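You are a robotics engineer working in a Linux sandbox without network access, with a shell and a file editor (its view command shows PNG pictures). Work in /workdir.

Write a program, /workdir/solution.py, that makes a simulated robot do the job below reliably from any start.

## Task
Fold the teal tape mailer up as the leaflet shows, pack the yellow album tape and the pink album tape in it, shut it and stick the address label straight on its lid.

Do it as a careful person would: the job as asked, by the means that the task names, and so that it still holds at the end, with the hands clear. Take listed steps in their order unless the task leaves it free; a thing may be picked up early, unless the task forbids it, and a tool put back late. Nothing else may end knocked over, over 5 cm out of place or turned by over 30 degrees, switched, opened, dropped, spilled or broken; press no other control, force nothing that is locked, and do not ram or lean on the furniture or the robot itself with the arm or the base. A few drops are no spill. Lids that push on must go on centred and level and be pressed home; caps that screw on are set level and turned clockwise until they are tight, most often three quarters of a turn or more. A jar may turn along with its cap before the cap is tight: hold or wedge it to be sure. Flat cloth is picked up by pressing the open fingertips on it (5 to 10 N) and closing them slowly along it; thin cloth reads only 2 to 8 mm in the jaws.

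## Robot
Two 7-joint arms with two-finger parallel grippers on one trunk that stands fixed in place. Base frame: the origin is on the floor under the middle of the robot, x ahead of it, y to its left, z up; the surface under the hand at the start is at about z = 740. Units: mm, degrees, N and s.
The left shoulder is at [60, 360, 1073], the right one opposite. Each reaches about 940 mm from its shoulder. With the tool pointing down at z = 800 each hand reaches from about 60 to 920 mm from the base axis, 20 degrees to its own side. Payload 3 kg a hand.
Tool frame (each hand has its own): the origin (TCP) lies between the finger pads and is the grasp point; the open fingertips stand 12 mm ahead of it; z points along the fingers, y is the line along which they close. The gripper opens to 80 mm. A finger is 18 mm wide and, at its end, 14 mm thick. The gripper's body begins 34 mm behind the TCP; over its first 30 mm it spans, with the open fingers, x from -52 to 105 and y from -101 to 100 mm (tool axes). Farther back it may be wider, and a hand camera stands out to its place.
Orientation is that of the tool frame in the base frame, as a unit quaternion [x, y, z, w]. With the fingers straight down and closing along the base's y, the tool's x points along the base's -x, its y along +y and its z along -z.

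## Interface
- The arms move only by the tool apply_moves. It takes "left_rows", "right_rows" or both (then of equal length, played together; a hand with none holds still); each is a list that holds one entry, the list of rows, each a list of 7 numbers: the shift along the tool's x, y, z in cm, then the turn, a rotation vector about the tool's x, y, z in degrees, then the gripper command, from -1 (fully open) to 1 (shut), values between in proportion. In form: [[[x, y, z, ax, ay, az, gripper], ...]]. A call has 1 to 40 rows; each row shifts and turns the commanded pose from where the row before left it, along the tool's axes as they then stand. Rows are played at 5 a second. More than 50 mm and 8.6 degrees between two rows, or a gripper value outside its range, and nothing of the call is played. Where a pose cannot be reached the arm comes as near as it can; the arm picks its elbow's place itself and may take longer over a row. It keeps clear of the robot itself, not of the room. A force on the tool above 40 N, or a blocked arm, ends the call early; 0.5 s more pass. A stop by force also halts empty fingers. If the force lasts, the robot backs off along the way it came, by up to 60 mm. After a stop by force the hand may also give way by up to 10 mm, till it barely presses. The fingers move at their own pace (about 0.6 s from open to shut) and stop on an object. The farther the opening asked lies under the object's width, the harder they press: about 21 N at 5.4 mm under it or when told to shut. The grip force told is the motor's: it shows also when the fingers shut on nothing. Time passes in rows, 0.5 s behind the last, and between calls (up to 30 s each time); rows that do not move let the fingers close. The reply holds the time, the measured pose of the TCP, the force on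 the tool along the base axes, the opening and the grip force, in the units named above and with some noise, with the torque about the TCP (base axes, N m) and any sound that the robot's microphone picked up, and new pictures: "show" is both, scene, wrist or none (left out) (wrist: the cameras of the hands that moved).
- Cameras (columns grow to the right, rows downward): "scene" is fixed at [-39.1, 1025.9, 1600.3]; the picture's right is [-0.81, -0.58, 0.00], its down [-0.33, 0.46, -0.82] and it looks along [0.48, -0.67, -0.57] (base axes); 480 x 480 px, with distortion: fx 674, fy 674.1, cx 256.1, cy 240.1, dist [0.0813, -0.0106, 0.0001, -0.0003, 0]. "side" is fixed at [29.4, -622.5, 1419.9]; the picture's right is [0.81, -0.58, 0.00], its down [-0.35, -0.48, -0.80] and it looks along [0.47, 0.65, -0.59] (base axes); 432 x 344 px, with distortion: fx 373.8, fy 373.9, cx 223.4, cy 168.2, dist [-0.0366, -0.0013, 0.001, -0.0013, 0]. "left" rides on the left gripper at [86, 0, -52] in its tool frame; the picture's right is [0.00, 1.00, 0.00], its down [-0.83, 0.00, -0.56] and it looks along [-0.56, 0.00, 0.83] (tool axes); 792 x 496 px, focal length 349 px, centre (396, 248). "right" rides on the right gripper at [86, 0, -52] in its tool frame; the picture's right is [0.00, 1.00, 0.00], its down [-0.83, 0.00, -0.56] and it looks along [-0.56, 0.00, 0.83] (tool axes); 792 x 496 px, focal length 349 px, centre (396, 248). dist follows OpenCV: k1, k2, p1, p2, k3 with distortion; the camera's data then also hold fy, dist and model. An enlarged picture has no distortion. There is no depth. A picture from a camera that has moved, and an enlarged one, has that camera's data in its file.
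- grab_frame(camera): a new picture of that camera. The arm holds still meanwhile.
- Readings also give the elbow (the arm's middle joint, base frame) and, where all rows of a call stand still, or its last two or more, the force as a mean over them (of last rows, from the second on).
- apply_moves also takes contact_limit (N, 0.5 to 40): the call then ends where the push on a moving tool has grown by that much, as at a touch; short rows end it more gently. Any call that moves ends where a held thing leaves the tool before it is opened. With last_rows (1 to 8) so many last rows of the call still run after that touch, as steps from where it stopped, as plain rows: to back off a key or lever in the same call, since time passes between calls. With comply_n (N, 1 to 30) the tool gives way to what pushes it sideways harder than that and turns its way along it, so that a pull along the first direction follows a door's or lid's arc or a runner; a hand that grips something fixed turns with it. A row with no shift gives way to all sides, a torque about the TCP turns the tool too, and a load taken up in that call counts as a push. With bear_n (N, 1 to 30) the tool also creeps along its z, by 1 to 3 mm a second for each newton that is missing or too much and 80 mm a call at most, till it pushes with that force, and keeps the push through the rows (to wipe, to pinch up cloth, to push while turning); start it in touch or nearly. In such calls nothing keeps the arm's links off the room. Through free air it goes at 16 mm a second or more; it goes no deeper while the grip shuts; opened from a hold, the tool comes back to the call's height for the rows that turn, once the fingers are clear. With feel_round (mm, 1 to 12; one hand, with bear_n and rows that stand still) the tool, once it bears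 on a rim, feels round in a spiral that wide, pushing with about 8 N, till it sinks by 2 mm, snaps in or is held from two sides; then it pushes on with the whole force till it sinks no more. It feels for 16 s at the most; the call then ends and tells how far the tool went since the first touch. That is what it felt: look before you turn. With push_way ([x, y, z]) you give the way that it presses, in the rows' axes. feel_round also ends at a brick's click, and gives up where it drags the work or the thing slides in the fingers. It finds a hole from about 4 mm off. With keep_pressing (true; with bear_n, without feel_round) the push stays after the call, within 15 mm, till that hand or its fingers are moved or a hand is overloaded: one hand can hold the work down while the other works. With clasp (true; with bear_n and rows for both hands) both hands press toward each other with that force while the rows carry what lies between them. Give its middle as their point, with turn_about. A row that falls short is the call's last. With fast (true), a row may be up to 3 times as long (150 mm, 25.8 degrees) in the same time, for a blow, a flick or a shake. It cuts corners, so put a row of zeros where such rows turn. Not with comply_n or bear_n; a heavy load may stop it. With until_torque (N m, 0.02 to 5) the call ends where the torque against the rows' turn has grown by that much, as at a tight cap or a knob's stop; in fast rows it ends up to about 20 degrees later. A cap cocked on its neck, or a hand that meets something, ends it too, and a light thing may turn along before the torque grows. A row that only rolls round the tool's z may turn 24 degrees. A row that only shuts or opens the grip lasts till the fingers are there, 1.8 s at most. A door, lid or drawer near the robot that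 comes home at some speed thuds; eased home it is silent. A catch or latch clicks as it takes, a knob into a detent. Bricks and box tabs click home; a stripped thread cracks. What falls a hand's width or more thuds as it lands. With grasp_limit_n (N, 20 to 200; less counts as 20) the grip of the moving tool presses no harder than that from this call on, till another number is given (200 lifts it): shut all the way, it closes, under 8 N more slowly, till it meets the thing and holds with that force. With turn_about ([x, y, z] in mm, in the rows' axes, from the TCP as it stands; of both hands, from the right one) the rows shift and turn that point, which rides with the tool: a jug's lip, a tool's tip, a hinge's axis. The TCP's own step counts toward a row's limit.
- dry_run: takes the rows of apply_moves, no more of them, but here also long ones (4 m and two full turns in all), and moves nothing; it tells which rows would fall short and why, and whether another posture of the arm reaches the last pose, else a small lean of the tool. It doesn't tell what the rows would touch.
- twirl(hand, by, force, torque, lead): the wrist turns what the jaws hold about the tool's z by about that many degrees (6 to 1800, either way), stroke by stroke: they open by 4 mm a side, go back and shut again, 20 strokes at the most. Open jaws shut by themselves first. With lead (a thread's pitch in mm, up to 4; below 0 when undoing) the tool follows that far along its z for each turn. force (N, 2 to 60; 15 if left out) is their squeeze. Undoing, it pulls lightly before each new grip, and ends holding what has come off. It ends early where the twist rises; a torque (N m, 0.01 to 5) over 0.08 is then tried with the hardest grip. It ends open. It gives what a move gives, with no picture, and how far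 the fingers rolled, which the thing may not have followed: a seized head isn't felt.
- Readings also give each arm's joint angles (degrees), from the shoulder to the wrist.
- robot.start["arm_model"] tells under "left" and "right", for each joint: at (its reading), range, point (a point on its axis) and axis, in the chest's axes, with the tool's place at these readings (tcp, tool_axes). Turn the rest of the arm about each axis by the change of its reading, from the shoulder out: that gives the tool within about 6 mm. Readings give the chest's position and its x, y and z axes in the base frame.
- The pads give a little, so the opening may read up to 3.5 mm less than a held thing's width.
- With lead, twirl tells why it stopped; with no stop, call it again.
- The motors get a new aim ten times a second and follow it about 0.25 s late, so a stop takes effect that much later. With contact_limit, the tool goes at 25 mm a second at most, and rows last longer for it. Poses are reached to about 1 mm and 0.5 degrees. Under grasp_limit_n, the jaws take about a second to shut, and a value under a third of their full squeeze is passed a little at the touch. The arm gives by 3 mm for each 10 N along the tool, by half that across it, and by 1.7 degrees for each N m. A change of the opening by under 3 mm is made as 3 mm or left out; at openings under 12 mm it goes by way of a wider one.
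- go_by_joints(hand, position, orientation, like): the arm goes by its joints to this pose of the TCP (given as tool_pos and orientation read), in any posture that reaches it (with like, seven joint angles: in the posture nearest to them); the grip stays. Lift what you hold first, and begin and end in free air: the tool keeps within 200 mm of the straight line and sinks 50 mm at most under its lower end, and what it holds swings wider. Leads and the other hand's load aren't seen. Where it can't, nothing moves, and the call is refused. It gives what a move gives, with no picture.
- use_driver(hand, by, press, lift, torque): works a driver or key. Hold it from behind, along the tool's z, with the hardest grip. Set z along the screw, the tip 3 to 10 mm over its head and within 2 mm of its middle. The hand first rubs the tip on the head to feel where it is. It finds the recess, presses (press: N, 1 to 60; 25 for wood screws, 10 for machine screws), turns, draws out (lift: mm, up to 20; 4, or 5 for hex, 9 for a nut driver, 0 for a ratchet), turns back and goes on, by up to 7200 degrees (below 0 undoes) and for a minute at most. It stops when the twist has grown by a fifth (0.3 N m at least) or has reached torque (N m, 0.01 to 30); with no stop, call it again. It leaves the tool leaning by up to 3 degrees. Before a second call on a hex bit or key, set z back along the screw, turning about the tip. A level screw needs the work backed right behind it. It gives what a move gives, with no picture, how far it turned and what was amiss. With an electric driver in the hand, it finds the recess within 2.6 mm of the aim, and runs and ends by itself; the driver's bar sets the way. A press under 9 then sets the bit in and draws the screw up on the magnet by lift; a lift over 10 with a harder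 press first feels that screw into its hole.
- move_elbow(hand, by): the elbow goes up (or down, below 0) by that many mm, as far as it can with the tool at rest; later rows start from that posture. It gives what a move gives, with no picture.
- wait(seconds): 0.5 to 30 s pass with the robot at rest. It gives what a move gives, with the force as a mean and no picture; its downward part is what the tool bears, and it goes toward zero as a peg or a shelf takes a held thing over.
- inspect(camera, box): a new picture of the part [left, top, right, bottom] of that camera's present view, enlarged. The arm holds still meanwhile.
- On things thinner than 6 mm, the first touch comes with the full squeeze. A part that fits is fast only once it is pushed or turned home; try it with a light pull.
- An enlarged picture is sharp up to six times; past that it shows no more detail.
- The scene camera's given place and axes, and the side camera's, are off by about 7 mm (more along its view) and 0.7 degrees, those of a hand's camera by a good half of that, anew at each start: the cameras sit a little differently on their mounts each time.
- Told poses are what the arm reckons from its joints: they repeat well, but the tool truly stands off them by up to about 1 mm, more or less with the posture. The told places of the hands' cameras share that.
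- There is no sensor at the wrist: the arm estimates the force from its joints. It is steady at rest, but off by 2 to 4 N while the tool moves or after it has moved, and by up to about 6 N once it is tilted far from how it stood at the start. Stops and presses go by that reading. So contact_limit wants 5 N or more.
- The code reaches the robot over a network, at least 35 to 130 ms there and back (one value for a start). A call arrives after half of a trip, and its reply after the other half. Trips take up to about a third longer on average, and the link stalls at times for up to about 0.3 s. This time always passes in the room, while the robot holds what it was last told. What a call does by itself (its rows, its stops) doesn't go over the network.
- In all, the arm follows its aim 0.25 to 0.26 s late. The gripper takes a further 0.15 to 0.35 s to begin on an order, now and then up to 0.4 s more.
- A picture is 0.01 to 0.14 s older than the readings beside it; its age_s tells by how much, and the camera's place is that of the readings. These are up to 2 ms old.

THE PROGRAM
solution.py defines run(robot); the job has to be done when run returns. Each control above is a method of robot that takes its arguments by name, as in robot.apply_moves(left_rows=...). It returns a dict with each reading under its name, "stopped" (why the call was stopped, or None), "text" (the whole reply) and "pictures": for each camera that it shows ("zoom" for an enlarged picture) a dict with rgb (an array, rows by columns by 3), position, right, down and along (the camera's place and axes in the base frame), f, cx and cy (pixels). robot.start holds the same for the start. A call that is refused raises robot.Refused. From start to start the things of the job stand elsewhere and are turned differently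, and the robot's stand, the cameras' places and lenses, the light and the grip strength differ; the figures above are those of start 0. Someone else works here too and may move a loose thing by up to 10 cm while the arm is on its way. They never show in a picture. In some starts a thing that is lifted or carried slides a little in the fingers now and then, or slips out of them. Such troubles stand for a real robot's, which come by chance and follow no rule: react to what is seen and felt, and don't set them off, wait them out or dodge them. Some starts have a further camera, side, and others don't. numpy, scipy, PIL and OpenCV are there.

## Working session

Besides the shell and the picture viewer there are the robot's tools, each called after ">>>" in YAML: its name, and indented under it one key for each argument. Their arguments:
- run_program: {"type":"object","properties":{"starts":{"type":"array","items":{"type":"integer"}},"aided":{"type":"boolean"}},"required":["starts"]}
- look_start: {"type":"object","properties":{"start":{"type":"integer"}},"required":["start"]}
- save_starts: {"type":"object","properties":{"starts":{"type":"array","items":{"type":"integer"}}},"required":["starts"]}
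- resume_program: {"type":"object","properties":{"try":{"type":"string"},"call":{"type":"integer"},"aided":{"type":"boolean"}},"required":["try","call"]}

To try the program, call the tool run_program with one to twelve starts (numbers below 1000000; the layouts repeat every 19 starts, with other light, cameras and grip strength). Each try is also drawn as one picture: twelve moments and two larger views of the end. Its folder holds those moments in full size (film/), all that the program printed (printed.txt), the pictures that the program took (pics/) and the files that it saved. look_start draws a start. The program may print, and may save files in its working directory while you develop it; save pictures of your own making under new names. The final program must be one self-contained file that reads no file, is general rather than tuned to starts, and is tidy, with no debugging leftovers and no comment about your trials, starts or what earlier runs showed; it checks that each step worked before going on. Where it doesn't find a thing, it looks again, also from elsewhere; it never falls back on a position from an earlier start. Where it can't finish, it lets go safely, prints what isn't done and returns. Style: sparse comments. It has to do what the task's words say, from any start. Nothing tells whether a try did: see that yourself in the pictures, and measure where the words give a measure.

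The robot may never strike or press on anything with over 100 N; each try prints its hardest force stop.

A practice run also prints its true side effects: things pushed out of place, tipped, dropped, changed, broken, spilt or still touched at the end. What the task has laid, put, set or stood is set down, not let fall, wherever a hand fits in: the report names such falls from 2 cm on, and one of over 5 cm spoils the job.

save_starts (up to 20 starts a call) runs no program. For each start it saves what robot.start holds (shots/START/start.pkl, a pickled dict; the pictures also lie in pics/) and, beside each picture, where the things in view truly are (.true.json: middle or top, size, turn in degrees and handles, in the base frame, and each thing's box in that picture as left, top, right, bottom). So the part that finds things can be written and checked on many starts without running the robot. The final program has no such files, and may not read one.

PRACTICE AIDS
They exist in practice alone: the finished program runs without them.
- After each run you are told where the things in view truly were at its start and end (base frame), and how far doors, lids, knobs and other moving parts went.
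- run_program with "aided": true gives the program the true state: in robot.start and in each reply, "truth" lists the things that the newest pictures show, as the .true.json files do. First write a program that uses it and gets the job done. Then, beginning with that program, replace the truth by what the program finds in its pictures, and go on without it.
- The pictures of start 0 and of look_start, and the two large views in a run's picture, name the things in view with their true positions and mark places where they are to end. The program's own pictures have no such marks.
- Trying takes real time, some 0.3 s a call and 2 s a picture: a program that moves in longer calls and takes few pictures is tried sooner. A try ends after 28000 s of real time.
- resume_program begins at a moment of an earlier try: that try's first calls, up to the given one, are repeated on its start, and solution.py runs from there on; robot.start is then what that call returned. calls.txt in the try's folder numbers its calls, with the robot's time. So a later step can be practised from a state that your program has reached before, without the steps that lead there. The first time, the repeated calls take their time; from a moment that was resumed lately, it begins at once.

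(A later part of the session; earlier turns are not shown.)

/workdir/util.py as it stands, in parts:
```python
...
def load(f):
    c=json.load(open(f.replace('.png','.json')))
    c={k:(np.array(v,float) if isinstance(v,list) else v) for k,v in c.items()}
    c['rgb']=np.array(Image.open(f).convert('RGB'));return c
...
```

>>> run_program:
  starts: [0]
  aided: true

```text
start 0: the program ran to its end; ended at 19 s after 10 calls; force stops 0; side effects: tape mailer is still touched; picture: runs/013_start0/film.png
truly, at the start (base frame, mm): teal tape mailer middle [568.0, 45.0, 741.0], turned -91.0 degrees; yellow album tape middle [468.0, -349.0, 783.0], turned -136.0 degrees; teal tape mailer inside top [572.0, 45.0, 743.0], turned -91.0 degrees; pink album tape middle [516.0, -400.0, 783.0], turned -136.0 degrees; address label middle [470.0, 382.0, 815.0], turned -85.0 degrees; teal tape mailer left wall top middle [572.0, 198.0, 741.0], turned to 0.0 degrees (shut 90.0, open 0.0); teal tape mailer left outer wall middle [571.0, 164.0, 741.0], turned to -0.0 degrees (shut 90.0, open 0.0); teal tape mailer left inner wall middle [573.0, 231.0, 741.0], turned to 0.0 degrees (shut 90.0, open 0.0); teal tape mailer left back ear middle [657.0, 153.0, 741.0], turned to 0.0 degrees (shut 90.0, open 0.0); teal tape mailer left front ear middle [485.0, 156.0, 741.0], turned to -0.0 degrees (shut 90.0, open 0.0); tape holder middle [492.0, -375.0, 751.0], turned -136.0 degrees; teal tape mailer left lid wing middle [744.0, 140.0, 741.0], turned to 0.0 degrees (shut 90.0, open 0.0); mailer leaflet middle [766.0, 390.0, 873.0], turned -88.0 degrees; teal tape mailer back wall middle [656.0, 43.0, 741.0], turned to -0.0 degrees (shut 90.0, open 0.0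); label feeder middle [508.0, 385.0, 777.0], turned -85.0 degrees; teal tape mailer front wall middle [482.0, 47.0, 741.0], turned to 0.0 degrees (shut 90.0, open 0.0)
truly, at the end (base frame, mm): teal tape mailer middle [572.0, 44.0, 741.0], turned -90.0 degrees; yellow album tape middle [468.0, -349.0, 783.0], turned -136.0 degrees; teal tape mailer inside top [576.0, 44.0, 743.0], turned -90.0 degrees; pink album tape middle [516.0, -400.0, 783.0], turned -136.0 degrees; address label middle [470.0, 382.0, 815.0], turned -85.0 degrees; teal tape mailer left outer wall middle [572.0, 163.0, 742.0], turned to 0.0 degrees (shut 90.0, open 0.0); teal tape mailer left back ear middle [658.0, 154.0, 742.0], turned to 0.0 degrees (shut 90.0, open 0.0); teal tape mailer right outer wall middle [571.0, -75.0, 742.0], turned to 0.0 degrees (shut 90.0, open 0.0); teal tape mailer back wall middle [659.0, 44.0, 741.0], turned to 0.0 degrees (shut 90.0, open 0.0); teal tape mailer left wall top middle [572.0, 197.0, 742.0], turned to -0.0 degrees (shut 90.0, open 0.0); teal tape mailer right wall top middle [571.0, -109.0, 742.0], turned to -0.0 degrees (shut 90.0, open 0.0); teal tape mailer right front ear middle [486.0, -66.0, 742.0], turned to 0.0 degrees (shut 90.0, open 0.0); teal tape mailer right back ear middle [657.0, -66.0, 742.0], turned to 0.0 degrees (shut 90.0, open 0.0); teal tape mailer left front ear middle [486.0, 154.0, 742.0], turned to 0.0 degrees (shut 90.0, open 0.0); teal tape mailer front wall middle [485.0, 44.0, 742.0], turned to 0.8 degrees (shut 90.0, open 0.0); teal tape mailer left inner wall middle [572.0, 230.0, 742.0], turned to -0.0 degrees (shut 90.0, open 0.0)
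truly, parts that move: teal tape mailer left wall top turns from 90 (shut) to 0 (open) degrees: 0 at the start, 0 to 0 on the way, -0 at the end; teal tape mailer left outer wall turns from 90 (shut) to 0 (open) degrees: -0 at the start, -0 to -0 on the way, 0 at the end; teal tape mailer left inner wall turns from 90 (shut) to 0 (open) degrees: 0 at the start, 0 to 0 on the way, -0 at the end; teal tape mailer left back ear turns from 90 (shut) to 0 (open) degrees: 0 at the start, 0 to 0 on the way, 0 at the end; teal tape mailer left front ear turns from 90 (shut) to 0 (open) degrees: -0 at the start, -0 to -0 on the way, 0 at the end; teal tape mailer left lid wing turns from 90 (shut) to 0 (open) degrees: 0 at the start, 0 to 0 on the way, 0 at the end; teal tape mailer back wall turns from 90 (shut) to 0 (open) degrees: -0 at the start, -0 to -0 on the way, 0 at the end; teal tape mailer front wall turns from 90 (shut) to 0 (open) degrees: 0 at the start, 0 to 3 on the way, 0.8 at the end
touch t=8.2 L [25.5, 59.1, 15.3] F[-5.4, 2.4, 20.6] w0.0 R [-86.3, -75.3, 14.2] F[1.1, -1.1, 3.9] w79.9  box[569.0, 45.0, 741.0] -91.0 tilt0
push t=9.9 L [26.9, 59.2, 15.2] F[-2.8, 2.6, 23.4] w0.0 R [-74.6, -75.9, 14.5] F[-3.9, -3.4, 2.4] w79.9  box[571.0, 44.0, 741.0] -91.0 tilt0
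e4 t=10.7 R [-74.0, -76.6, 17.6] F[-3.2, -1.6, -0.3] w79.9  box[571.0, 44.0, 741.0] -90.0 tilt0 fw=3
e8 t=11.8 R [-73.4, -75.2, 26.8] F[0.9, 0.0, -0.2] w79.9  box[572.0, 44.0, 741.0] -90.0 tilt0 fw=1
e12 t=13.0 R [-75.4, -75.0, 34.8] F[0.0, 0.2, -0.5] w79.9  box[572.0, 44.0, 741.0] -90.0 tilt0 fw=1
e20 t=14.3 R [-77.7, -75.5, 47.9] F[0.7, -0.1, -0.8] w79.9  box[572.0, 44.0, 741.0] -90.0 tilt0 fw=1
e30 t=15.5 R [-76.3, -74.9, 59.4] F[-0.5, 0.0, -1.0] w79.9  box[572.0, 44.0, 741.0] -90.0 tilt0 fw=1
e45 t=16.8 R [-68.0, -74.6, 71.7] F[0.9, -0.2, -0.4] w79.9  box[572.0, 44.0, 741.0] -90.0 tilt0 fw=1
125 t=19.2 L [27.3, 59.0, 15.2] F[-2.3, 2.3, 24.0] w0.0 R [-3.3, -75.1, 69.3] F[0.3, -1.4, 0.4] w79.9  box[572.0, 44.0, 741.0] -90.0 tilt0 fw=1
```

```bash
cd /workdir; ls; cat lib0.py; cat solution.py | tail -60
```

```text
kin.py
lib0.py
mont.py
pics
runs
shots
solution.py
start0
util.py
v
import numpy as np, pickle
from PIL import Image
from scipy.spatial.transform import Rotation as R
DOWN=np.diag([-1.,1,-1])
def A(*v): return np.array(v,float)
def camrot(along, down):
    a=np.array(along,float);a/=np.linalg.norm(a)
    d=np.array(down,float);d-=a*(a@d);d/=np.linalg.norm(d)
    r=np.cross(d,a)
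    C=np.array([r,d,a]).T
    Ct=np.array([[0,1,0],[-0.8272,0,-0.5619],[-0.5619,0,0.8272]]).T
    return C@Ct.T
def campose(eye,target,down):
    M=camrot(np.array(target,float)-eye,down)
    return np.array(eye,float)-M@np.array([86,0,-52.]),M
def rot(axis,deg):
    a=np.array(axis,float); return R.from_rotvec(a/np.linalg.norm(a)*np.radians(deg)).as_matrix()
class Bot:
    def __init__(s,robot):
        s.r=robot; s.last=robot.start; s.g={h:1-robot.start[h+'_width']/40 for h in('left','right')}
        s.g={h:float(np.clip(v,-1,1)) for h,v in s.g.items()}
        s.c={h:s.pose(h) for h in s.g}
    def sync(s,*hs):
        for h in hs or('left','right'): s.c[h]=s.pose(h)
    def pose(s,h):
        return np.array(s.last[h+'_tool_pos'],float),R.from_quat(s.last[h+'_orientation']).as_matrix()
    def rows(s,h,way,step,ang):
        p,M=s.c[h]; g=s.g[h]; out=[]
        for w in way:
            q=p if w[0] is None else np.array(w[0],float); N=M if len(w)<2 or w[1] is None else w[1]
            if len(w)>2 and w[2] is not None: g=w[2]
            rv=R.from_matrix(M.T@N).as_rotvec()
            n=max(1,int(np.ceil(max(np.linalg.norm(q-p)/(w[3] if len(w)>3 else step),np.degrees(np.linalg.norm(rv))/ang))))
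            d=(q-p)/n; dR=R.from_rotvec(rv/n).as_matrix()
            for i in range(n):
                out.append([*(M.T@d/10),*np.degrees(rv/n),g]); M=M@dR
            p=q
        s.g[h]=g; s.c[h]=(p,M)
        return [[float(v) for v in r] for r in out]
    def go(s,left=None,right=None,step=45,ang=8,**k):
        rr={h:s.rows(h,w,step,ang) for h,w in(('left',left),('right',right)) if w}
        n=max(len(r) for r in rr.values())
        for h,r in rr.items(): r+=[[0]*6+[s.g[h]]]*(n-len(r))
        for i in range(0,n,40):
            s.last=s.r.apply_moves(**{h+'_rows':[r[i:i+40]] for h,r in rr.items()},**k)
            if s.last['stopped']: s.tell('STOP'); s.sync(*rr); assert 'contact_limit' in k; break
            if 'out of reach' in s.last['text']: s.tell('SHORT'); raise SystemExit
        return s.last
    def goj(s,hand,p,M,**k):
        s.last=s.r.go_by_joints(hand=hand,position=[float(v) for v in p],orientation=R.from_matrix(M).as_quat().tolist(),**k)
        s.sync(hand); return s.last
    def tell(s,tag,hands=('left','right')):
        r=s.last
        print(tag,'t=%.1f'%r['clock'],*[f"{h[0].upper()} {np.round(loc(r[h+'_tool_pos']),1).tolist()} F{np.round(r.get(h+'_mean force',r[h+'_force']),1).tolist()} w{r[h+'_width']}" for h in hands],r['stopped'] or '', s.tr(r), *[l for l in r['text'].split('\n') if any(k in l for k in('sound','reach','click','short','clear'))])
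    def truth(s,cam='scene',box=None):
        r=s.r.grab_frame(camera=cam) if box is None else s.r.inspect(camera=cam,box=box)
        print('   T:',s.tr(r)); return r
    def tr(s,r):
        o=[]
        for t in r.get('truth',[]):
            n=t['name'].replace('teal tape mailer','').strip()
            if 'now' in t: o.append(f"{''.join(w[0] for w in n.split()) if ' ' in n else n}={t['now']:.0f}")
            elif n=='': o.append(f"box{t['centre']} {t['yaw']} tilt{t['tilt']}")
        return ' '.join(x for x in o if x[-2:] not in('=0','-0'))
O=A(568.3,45,740); B=rot([0,0,1],-1.2)
def W(u,v,z): return O+B@A(u,v,z)
def loc(p): return B.T@(np.array(p)-O)
def ori(yaw,*turns):
    M=rot([0,0,1],yaw)@DOWN
    for ax,d in turns: M=rot(ax,d)@M
    return B@M
X,Y,Z=A(1,0,0),A(0,1,0),A(0,0,1)

def rebox(b):
    global O,B
    T={t['name']:t for t in b.last['truth']}
    t=T['teal tape mailer']; O=A(*t['centre'][:2],740); B=rot(Z,t['yaw']+90)

def slow(p,M=None,g=None,step=4): return (p,M,g,step)
            d=(q-p)/n; dR=R.from_rotvec(rv/n).as_matrix()
            for i in range(n):
                out.append([*(M.T@d/10),*np.degrees(rv/n),g]); M=M@dR
            p=q
        s.g[h]=g; s.c[h]=(p,M)
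        return [[float(v) for v in r] for r in out]
    def go(s,left=None,right=None,step=45,ang=8,**k):
        rr={h:s.rows(h,w,step,ang) for h,w in(('left',left),('right',right)) if w}
        n=max(len(r) for r in rr.values())
        for h,r in rr.items(): r+=[[0]*6+[s.g[h]]]*(n-len(r))
        for i in range(0,n,40):
            s.last=s.r.apply_moves(**{h+'_rows':[r[i:i+40]] for h,r in rr.items()},**k)
            if s.last['stopped']: s.tell('STOP'); s.sync(*rr); assert 'contact_limit' in k; break
            if 'out of reach' in s.last['text']: s.tell('SHORT'); raise SystemExit
        return s.last
    def goj(s,hand,p,M,**k):
        s.last=s.r.go_by_joints(hand=hand,position=[float(v) for v in p],orientation=R.from_matrix(M).as_quat().tolist(),**k)
        s.sync(hand); return s.last
    def tell(s,tag,hands=('left','right')):
        r=s.last
        print(tag,'t=%.1f'%r['clock'],*[f"{h[0].upper()} {np.round(loc(r[h+'_tool_pos']),1).tolist()} F{np.round(r.get(h+'_mean force',r[h+'_force']),1).tolist()} w{r[h+'_width']}" for h in hands],r['stopped'] or '', s.tr(r), *[l for l in r['text'].split('\n') if any(k in l for k in('sound','reach','click','short','clear'))])
    def truth(s,cam='scene',box=None):
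        r=s.r.grab_frame(camera=cam) if box is None else s.r.inspect(camera=cam,box=box)
        print('   T:',s.tr(r)); return r
    def tr(s,r):
        o=[]
        for t in r.get('truth',[]):
            n=t['name'].replace('teal tape mailer','').strip()
            if 'now' in t: o.append(f"{''.join(w[0] for w in n.split()) if ' ' in n else n}={t['now']:.0f}")
            elif n=='': o.append(f"box{t['centre']} {t['yaw']} tilt{t['tilt']}")
        return ' '.join(x for x in o if x[-2:] not in('=0','-0'))
O=A(568.3,45,740); B=rot([0,0,1],-1.2)
def W(u,v,z): return O+B@A(u,v,z)
def loc(p): return B.T@(np.array(p)-O)
def ori(yaw,*turns):
    M=rot([0,0,1],yaw)@DOWN
    for ax,d in turns: M=rot(ax,d)@M
    return B@M
X,Y,Z=A(1,0,0),A(0,1,0),A(0,0,1)

def rebox(b):
    global O,B
    T={t['name']:t for t in b.last['truth']}
    t=T['teal tape mailer']; O=A(*t['centre'][:2],740); B=rot(Z,t['yaw']+90)

def slow(p,M=None,g=None,step=4): return (p,M,g,step)
def run(robot):
    b=Bot(robot); H=['right']
    def Q(u,z,L=2,g=None):
        M=ori(90,(Y,-L)); return (W(u,-75,z)-M@A(0,-40*np.sign((M@Y)@X),12),M,g)
    b.go(left=[(W(30,100,250),ori(-90),1),(W(25,60,200),ori(-179),1),(W(25,60,22),),slow(W(25,60,6))],right=[(W(-150,-200,200),ori(45),-1),Q(-125,100),Q(-125,8)])
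    b.go(right=[Q(-125,-0.5)],step=3); b.tell('touch')
    b.go(right=[Q(-125,1.2),Q(-112,1.2)],step=3); b.tell('push')
    def E(a,L,r=55.5):
        t=np.radians(a); return Q(-56.5-r*np.cos(t),1.2+r*np.sin(t),L)
    for a,L in ((4,2),(8,8),(12,15),(20,25),(30,30),(45,30)):
        b.go(right=[E(a,L)],step=4,ang=4); b.tell('e%d'%a,H)
    def P(a,r=45,L=30):
        t=np.radians(a); return Q(-56.5-r*np.cos(t)-1.4*np.sin(t),1.4+r*np.sin(t)-1.4*np.cos(t),L)
    b.go(right=[P(x,45) for x in range(55,126,10)],step=10); b.tell('125')
```

```bash
cd /workdir; cat util.py kin.py mont.py; ls runs; ls runs/013*; ls v | head -80; cat start0/pics/000_scene.true.json 2>/dev/null | head -50; ls start0/pics shots/0/pics
```

```text
import json,numpy as np,cv2
from PIL import Image
def load(f):
    c=json.load(open(f.replace('.png','.json')))
    c={k:(np.array(v,float) if isinstance(v,list) else v) for k,v in c.items()}
    c['rgb']=np.array(Image.open(f).convert('RGB'));return c
def proj(c,P):
    d=np.asarray(P,float)-c['position'];z=d@c['along']
    x=d@c['right']/z;y=d@c['down']/z
    if 'dist' in c:
        k1,k2,p1,p2,k3=c['dist'];r2=x*x+y*y;s=1+k1*r2+k2*r2**2+k3*r2**3
        x,y=x*s+2*p1*x*y+p2*(r2+2*x*x),y*s+p1*(r2+2*y*y)+2*p2*x*y
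    return np.stack([c['cx']+c['f']*x,c['cy']+c.get('fy',c['f'])*y],-1)
def ray(c,u,v): return c['along']+c['right']*(u-c['cx'])/c['f']+c['down']*(v-c['cy'])/c['f']
def back(c,u,v,z):
    d=ray(c,u,v);return c['position']+d*(z-c['position'][2])/d[2]
import numpy as np,pickle
from scipy.spatial.transform import Rotation as R
S=pickle.load(open('/workdir/shots/0/start.pkl','rb'))
def rodr(a,t):
    K=np.array([[0,-a[2],a[1]],[a[2],0,-a[0]],[-a[1],a[0],0]]);return np.eye(3)+np.sin(t)*K+(1-np.cos(t))*K@K
class Kin:
    def __init__(s,h,start=S):
        m=start['arm_model'][h];s.at=np.array(m['at']);s.rng=np.array(m['range']);c=np.array([0,0,1073.])
        s.P=np.array(m['point'])+c;s.A=np.array(m['axis']);s.A/=np.linalg.norm(s.A,axis=1)[:,None]
        s.tcp=np.array(m['tcp'])+c;s.T=R.from_matrix(np.array(m['tool_axes']).T).as_matrix()
    def fk(s,q):
        M=np.eye(3);t=np.zeros(3);P=[];A=[]
        for i in range(7):
            P.append(M@s.P[i]+t);A.append(M@s.A[i])
            Q=rodr(s.A[i],np.radians(q[i]-s.at[i]));t=t+M@(s.P[i]-Q@s.P[i]);M=M@Q
        return M@s.tcp+t,M@s.T,np.array(P),np.array(A)
    def ik(s,p,M,q,it=60,q0=None):
        q=np.array(q,float)
        for _ in range(it):
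            x,N,P,A=s.fk(q);e=np.r_[(p-x)/300,R.from_matrix(M@N.T).as_rotvec()]
            if np.linalg.norm(e)<1e-4:break
            J=np.r_[np.cross(A,x-P).T/300,A.T]
            m=np.minimum(q-s.rng[:,0],s.rng[:,1]-q);w=np.clip(m/25,0.02,1)
            Jw=J*w;d=w*(Jw.T@np.linalg.solve(Jw@Jw.T+1e-4*np.eye(6),e))
            d*=min(1,0.3/np.abs(d).max());q=np.clip(q+np.degrees(d),s.rng[:,0],s.rng[:,1])
        return q,np.linalg.norm(e)
    def track(s,p,M,q,n=12):
        x,N,_,_=s.fk(q);rv=R.from_matrix(M@N.T).as_rotvec()
        for k in range(1,n+1): q,e=s.ik(x+(p-x)*k/n,R.from_rotvec(rv*k/n).as_matrix()@N,q,25)
        return q,e
import sys
from PIL import Image, ImageDraw
def mont(files,out,cols,w):
    ims=[Image.open(f).convert('RGB') for f in files]
    ims=[i.resize((w,int(i.height*w/i.width)),Image.LANCZOS) for i in ims]
    h=max(i.height for i in ims)
    rows=(len(ims)+cols-1)//cols
    M=Image.new('RGB',(cols*w,rows*h))
    d=ImageDraw.Draw(M)
    for k,i in enumerate(ims):
        M.paste(i,((k%cols)*w,(k//cols)*h))
        d.text(((k%cols)*w+3,(k//cols)*h+3),files[k][-34:],fill=(255,255,0))
    M.save(out)
if __name__=='__main__':
    mont(sys.argv[4:],sys.argv[1],int(sys.argv[2]),int(sys.argv[3]))
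002_start0
003_start0
004_start0
005_start0
006_start0
007_start0
008_start0
009_start0
010_start0
011_start0
012_start0
013_start0
calls.txt
film
film.png
pics
printed.txt
solution.py
a.png
b.png
shots/0/pics:
000_left.json
000_left.png
000_left.true.json
000_right.json
000_right.png
000_right.true.json
000_scene.json
000_scene.png
000_scene.true.json
000_side.json
000_side.png
000_side.true.json

start0/pics:
000_left.json
000_left.png
000_right.json
000_right.png
000_scene.json
000_scene.png
000_side.json
000_side.png
```

View /workdir/start0/pics/000_scene.png

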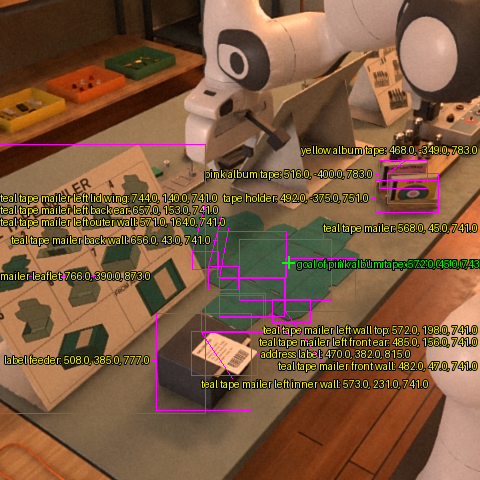

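View /workdir/runs/012_start0/film.png

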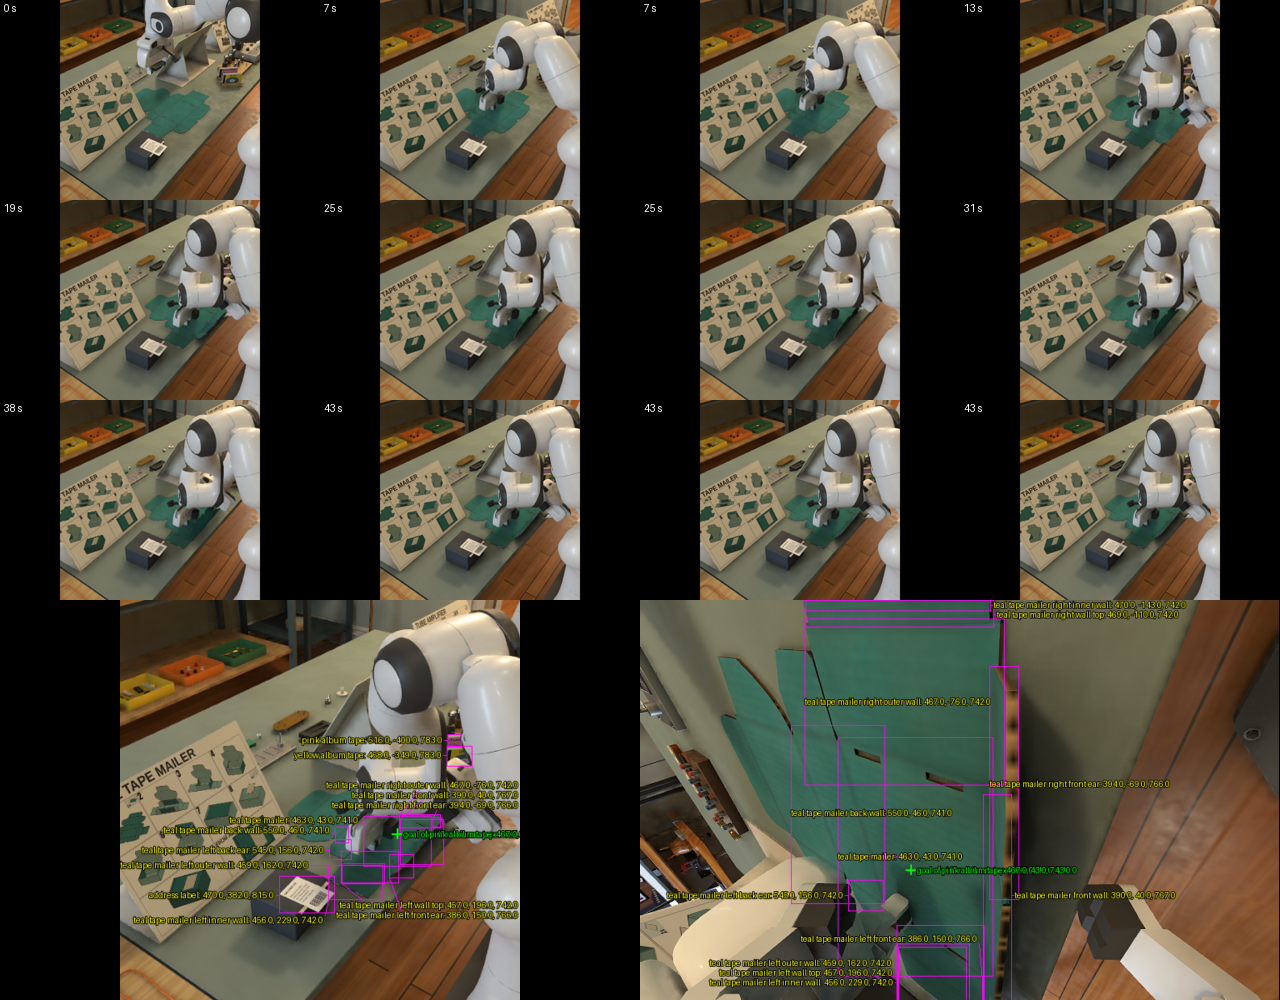

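```bash
cd /workdir; cat runs/012_start0/solution.py | tail -30; cat runs/012_start0/printed.txt; cat runs/012_start0/calls.txt | head -40; python3 -c "
import json
for t in json.load(open('shots/0/pics/000_scene.true.json')): print(t)"
```

```text
def rebox(b):
    global O,B
    T={t['name']:t for t in b.last['truth']}
    t=T['teal tape mailer']; O=A(*t['centre'][:2],740); B=rot(Z,t['yaw']+90)

def slow(p,M=None,g=None,step=4): return (p,M,g,step)
def run(robot):
    b=Bot(robot); H=['right']
    ML=ori(-179)
    b.go(left=[(W(30,100,250),ori(-90),1),(W(35,0,200),ML,1),(W(35,0,22),),slow(W(35,0,10))],right=[(W(-200,-200,200),ori(45),-1),(W(-250,-150,150),ori(90))])
    b.go(left=[(W(-85,0,10),),(W(-85,0,25),)],step=15); b.tell('drag')
    rebox(b)
    def Q(u,z,L=35):
        M=ori(90,(Y,-L)); return (W(u,-75,z)-M@A(0,-40*np.sign((M@Y)@X),12),M)
    b.go(left=[(W(25,60,22),ori(-179)),slow(W(25,60,6))],right=[Q(-150,40)],step=25); b.tell('press')
    def P(a,r=45,L=35):
        t=np.radians(a); return Q(-56.5-r*np.cos(t)-1.4*np.sin(t),1.4+r*np.sin(t)-1.4*np.cos(t),L)
    b.go(right=[Q(-130,-12),Q(-109,-12)],step=15); b.tell('under')
    def E(a,d=15,L=35):
        t=np.radians(a); l=np.radians(L); return Q(-56.5-61*np.cos(t)+d*np.sin(l),61*np.sin(t)-d*np.cos(l),L)
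    for a in (5,10,15,20,30,45):
        b.go(right=[E(a)],step=5); b.tell('e%d'%a,H)
    b.go(right=[P(60)],step=10); b.tell('60',H)
    b.go(right=[E(45),E(30),E(20)],step=10); b.tell('  back',H)
    for a in (90,110,125):
        b.go(right=[E(45)]+[P(x,45,35 if x<70 else 25) for x in range(60,a+1,10)]+[P(a,45,25)],step=10); b.tell('a%d'%a)
        b.go(right=[P(x,45,35 if x<70 else 25) for x in range(a-20,55,-20)]+[E(45),E(35)],step=20); b.tell('  back',H)
        b.last=robot.wait(seconds=2); b.tell('  wait',H)
    b.truth()
drag t=9.2 L [-85.6, 0.6, 24.5] F[0.3, -0.8, -0.5] w0.0 R [-250.2, -150.5, 150.1] F[0.6, -0.8, -0.9] w79.9  box[458.0, 46.0, 742.0] -90.0 tilt0
press t=11.3 L [25.3, 60.1, 15.1] F[-8.2, 4.7, 26.0] w0.0 R [-124.6, -75.1, 72.8] F[0.5, -0.4, 1.3] w79.9  box[458.0, 45.0, 741.0] -90.0 tilt0
under t=13.1 L [25.3, 60.0, 15.1] F[-7.6, 4.7, 24.9] w0.0 R [-83.4, -75.7, 20.8] F[-0.2, 1.3, 0.0] w79.9  box[458.0, 45.0, 741.0] -90.0 tilt0
e5 t=14.0 R [-83.8, -75.1, 25.6] F[-1.3, 0.0, -0.5] w79.9  box[458.0, 45.0, 741.0] -90.0 tilt0 fw=4
e10 t=15.0 R [-82.8, -75.0, 30.9] F[-0.9, -0.6, -2.4] w79.9  box[459.0, 45.0, 741.0] -90.0 tilt0 fw=9
e15 t=15.9 R [-81.6, -75.7, 35.8] F[-1.0, -0.7, -4.0] w79.9  box[459.0, 45.0, 741.0] -90.0 tilt0 fw=13
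e20 t=16.9 R [-80.4, -76.1, 41.4] F[-0.8, -0.7, -4.9] w79.9  box[460.0, 45.0, 742.0] -90.0 tilt0 fw=17
e30 t=18.0 R [-76.0, -76.0, 50.6] F[-3.9, -2.1, -3.5] w79.9  box[460.0, 44.0, 742.0] -90.0 tilt0 fw=27
e45 t=19.4 R [-67.1, -75.8, 63.6] F[-3.1, -3.0, -1.3] w79.9  box[461.0, 44.0, 741.0] -89.0 tilt0 fw=41
60 t=20.3 R [-55.8, -75.2, 72.6] F[-1.8, -2.1, -1.2] w79.9  box[461.0, 44.0, 741.0] -89.0 tilt0 fw=55
  back t=22.1 R [-79.7, -75.1, 41.4] F[0.6, 0.2, -0.3] w79.9  box[461.0, 44.0, 741.0] -89.0 tilt0 fw=24
a90 t=24.6 L [27.3, 58.8, 15.1] F[-2.2, 0.6, 22.2] w0.0 R [-27.9, -75.6, 75.3] F[-4.9, 0.3, -0.9] w79.9  box[463.0, 43.0, 741.0] -88.0 tilt0 fw=80
  back t=26.0 R [-72.9, -75.0, 56.6] F[1.0, -0.2, -1.0] w79.9  box[463.0, 43.0, 741.0] -88.0 tilt0 fw=38
  wait t=28.5 R [-72.8, -75.1, 56.5] F[1.1, -0.2, -1.0] w79.9  box[463.0, 43.0, 741.0] -88.0 tilt0 fw=38
a110 t=31.3 L [27.4, 58.7, 15.1] F[-1.8, 0.2, 22.3] w0.0 R [-11.9, -74.5, 73.3] F[-3.8, 1.8, 1.7] w79.9  box[463.0, 43.0, 741.0] -88.0 tilt0 fw=100
  back t=32.9 R [-72.9, -74.9, 56.1] F[-0.3, -0.1, 1.2] w79.9  box[463.0, 43.0, 741.0] -88.0 tilt0 fw=49
  wait t=35.4 R [-72.5, -75.2, 56.1] F[-0.2, 0.0, 1.1] w79.9  box[463.0, 43.0, 741.0] -88.0 tilt0 fw=49
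a125 t=38.4 L [27.4, 58.7, 15.1] F[-2.1, 0.5, 22.6] w0.0 R [-1.7, -75.1, 68.2] F[-3.2, -0.1, 3.5] w79.9  box[463.0, 43.0, 741.0] -88.0 tilt0 fw=115
  back t=40.1 R [-72.0, -75.3, 55.7] F[1.1, 2.5, 1.2] w79.9  box[463.0, 43.0, 741.0] -88.0 tilt0 fw=56
  wait t=42.7 R [-72.2, -75.4, 55.8] F[1.1, 2.4, 1.2] w79.9  box[463.0, 43.0, 741.0] -88.0 tilt0 fw=56
   T: box[463.0, 43.0, 741.0] -88.0 tilt0 fw=56
1 6.8 s apply_moves
2 9.2 s apply_moves
3 11.3 s apply_moves
4 13.1 s apply_moves
5 14.0 s apply_moves
6 15.0 s apply_moves
7 15.9 s apply_moves
8 16.9 s apply_moves
9 18.0 s apply_moves
10 19.4 s apply_moves
11 20.3 s apply_moves
12 22.1 s apply_moves
13 24.6 s apply_moves
14 26.0 s apply_moves
15 28.5 s wait
16 31.3 s apply_moves
17 32.9 s apply_moves
18 35.4 s wait
19 38.4 s apply_moves
20 40.1 s apply_moves
21 42.7 s wait
22 42.8 s grab_frame
time_s
things
```

```bash
cd /workdir; python3 -c "
import json
for t in json.load(open('shots/0/pics/000_scene.true.json'))['things']: print(t)
print()
for t in json.load(open('shots/0/pics/000_right.true.json'))['things']: print(t['name'],end='; ')"; ls runs/002_start0/pics runs/003_start0/pics runs/004_start0/pics; ls pics
```

```text
{'name': 'teal tape mailer', 'centre': [568.0, 45.0, 741.0], 'size': [176.0, 113.0, 3.0], 'yaw': -91.0, 'tilt': 0, 'foot_top_z': [740.0, 743.0], 'box': [239, 239, 331, 300]}
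{'name': 'yellow album tape', 'centre': [468.0, -349.0, 783.0], 'size': [109.0, 70.0, 17.0], 'yaw': -136.0, 'tilt': 90, 'foot_top_z': [748.0, 818.0], 'box': [387, 173, 438, 203]}
{'name': 'teal tape mailer inside', 'top': [572.0, 45.0, 743.0], 'size': [132.0, 86.0], 'yaw': -91.0}
{'name': 'pink album tape', 'centre': [516.0, -400.0, 783.0], 'size': [109.0, 70.0, 17.0], 'yaw': -136.0, 'tilt': 90, 'foot_top_z': [748.0, 818.0], 'box': [379, 160, 427, 188]}
{'name': 'address label', 'centre': [470.0, 382.0, 815.0], 'size': [60.0, 90.0, 0.0], 'yaw': -85.0, 'tilt': 0, 'foot_top_z': [814.0, 816.0], 'box': [191, 331, 257, 375]}
{'name': 'teal tape mailer left wall top', 'centre': [572.0, 198.0, 741.0], 'moves': 'turns', 'axis': [1.0, -0.02, 0.0], 'pivot': [572.0, 194.0, 741.0], 'now': 0.0, 'shut_open': [90.0, 0.0], 'box': [219, 293, 265, 317]}
{'name': 'teal tape mailer left outer wall', 'centre': [571.0, 164.0, 741.0], 'moves': 'turns', 'axis': [1.0, -0.02, 0.0], 'pivot': [570.0, 133.0, 741.0], 'now': -0.0, 'shut_open': [90.0, 0.0], 'box': [219, 278, 284, 316]}
{'name': 'teal tape mailer left inner wall', 'centre': [573.0, 231.0, 741.0], 'handles': [[573.0, 253.0, 741.0]], 'moves': 'turns', 'axis': [1.0, -0.02, 0.0], 'pivot': [572.0, 201.0, 741.0], 'now': 0.0, 'shut_open': [90.0, 0.0], 'box': [201, 295, 263, 332]}
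{'name': 'teal tape mailer left back ear', 'centre': [657.0, 153.0, 741.0], 'handles': [[653.0, 172.0, 741.0]], 'moves': 'turns', 'axis': [1.0, -0.02, 0.0], 'pivot': [658.0, 128.0, 741.0], 'now': 0.0, 'shut_open': [90.0, 0.0], 'box': [208, 266, 238, 289]}
{'name': 'teal tape mailer left front ear', 'centre': [485.0, 156.0, 741.0], 'handles': [[490.0, 176.0, 741.0]], 'moves': 'turns', 'axis': [1.0, -0.02, 0.0], 'pivot': [483.0, 132.0, 741.0], 'now': -0.0, 'shut_open': [90.0, 0.0], 'box': [272, 299, 310, 322]}
{'name': 'tape holder', 'centre': [492.0, -375.0, 751.0], 'size': [120.0, 125.0, 22.0], 'yaw': -136.0, 'tilt': 0, 'foot_top_z': [740.0, 762.0], 'box': [375, 180, 438, 212]}
{'name': 'teal tape mailer left lid wing', 'centre': [744.0, 140.0, 741.0], 'handles': [[756.0, 162.0, 741.0]], 'moves': 'turns', 'axis': [1.0, -0.02, 0.0], 'pivot': [741.0, 118.0, 741.0], 'now': 0.0, 'shut_open': [90.0, 0.0], 'box': [192, 251, 218, 269]}
{'name': 'mailer leaflet', 'centre': [766.0, 390.0, 873.0], 'size': [420.0, 193.0, 265.0], 'yaw': -88.0, 'tilt': 0, 'foot_top_z': [740.0, 1005.0], 'box': [-3, 144, 205, 413]}
{'name': 'teal tape mailer back wall', 'centre': [656.0, 43.0, 741.0], 'moves': 'turns', 'axis': [-0.02, -1.0, 0.0], 'pivot': [625.0, 44.0, 741.0], 'now': -0.0, 'shut_open': [90.0, 0.0], 'box': [217, 231, 286, 277]}
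{'name': 'label feeder', 'centre': [508.0, 385.0, 777.0], 'size': [120.0, 118.0, 75.0], 'yaw': -85.0, 'tilt': 0, 'foot_top_z': [740.0, 815.0], 'box': [156, 313, 251, 410]}
{'name': 'teal tape mailer front wall', 'centre': [482.0, 47.0, 741.0], 'moves': 'turns', 'axis': [0.02, 1.0, 0.0], 'pivot': [512.0, 46.0, 741.0], 'now': 0.0, 'shut_open': [90.0, 0.0], 'box': [285, 258, 355, 311]}

teal tape mailer; yellow album tape; teal tape mailer inside; pink album tape; address label; teal tape mailer left wall top; teal tape mailer left outer wall; teal tape mailer left inner wall; teal tape mailer left back ear; teal tape mailer left front ear; tape holder; teal tape mailer left lid wing; mailer leaflet; teal tape mailer back wall; label feeder; teal tape mailer front wall; runs/002_start0/pics:
000_left.json
000_left.png
000_right.json
000_right.png
000_scene.json
000_scene.png
000_side.json
000_side.png
001_zoom.json
001_zoom.png
002_zoom.json
002_zoom.png
003_zoom.json
003_zoom.png
004_zoom.json
004_zoom.png
005_zoom.json
005_zoom.png
006_zoom.json
006_zoom.png
008_left.json
008_left.png
009_zoom.json
009_zoom.png

runs/003_start0/pics:
000_left.json
000_left.png
000_right.json
000_right.png
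000_scene.json
000_scene.png
000_side.json
000_side.png
002_left.json
002_left.png
003_zoom.json
003_zoom.png
004_zoom.json
004_zoom.png
005_zoom.json
005_zoom.png
006_zoom.json
006_zoom.png

runs/004_start0/pics:
000_left.json
000_left.png
000_right.json
000_right.png
000_scene.json
000_scene.png
000_side.json
000_side.png
002_left.json
002_left.png
003_zoom.json
003_zoom.png
004_zoom.json
004_zoom.png
005_zoom.json
005_zoom.png
006_zoom.json
006_zoom.png
007_zoom.json
007_zoom.png
011_right.json
011_right.png
012_zoom.json
012_zoom.png
014_right.json
014_right.png
015_zoom.json
015_zoom.png
018_right.json
018_right.png
019_zoom.json
019_zoom.png
020_left.json
020_left.png
```

```bash
cd /workdir; python3 mont.py v/a.png 3 520 runs/002_start0/pics/00[1-6]_zoom.png runs/003_start0/pics/00[3-5]_zoom.png
```

```text
(no output)
```

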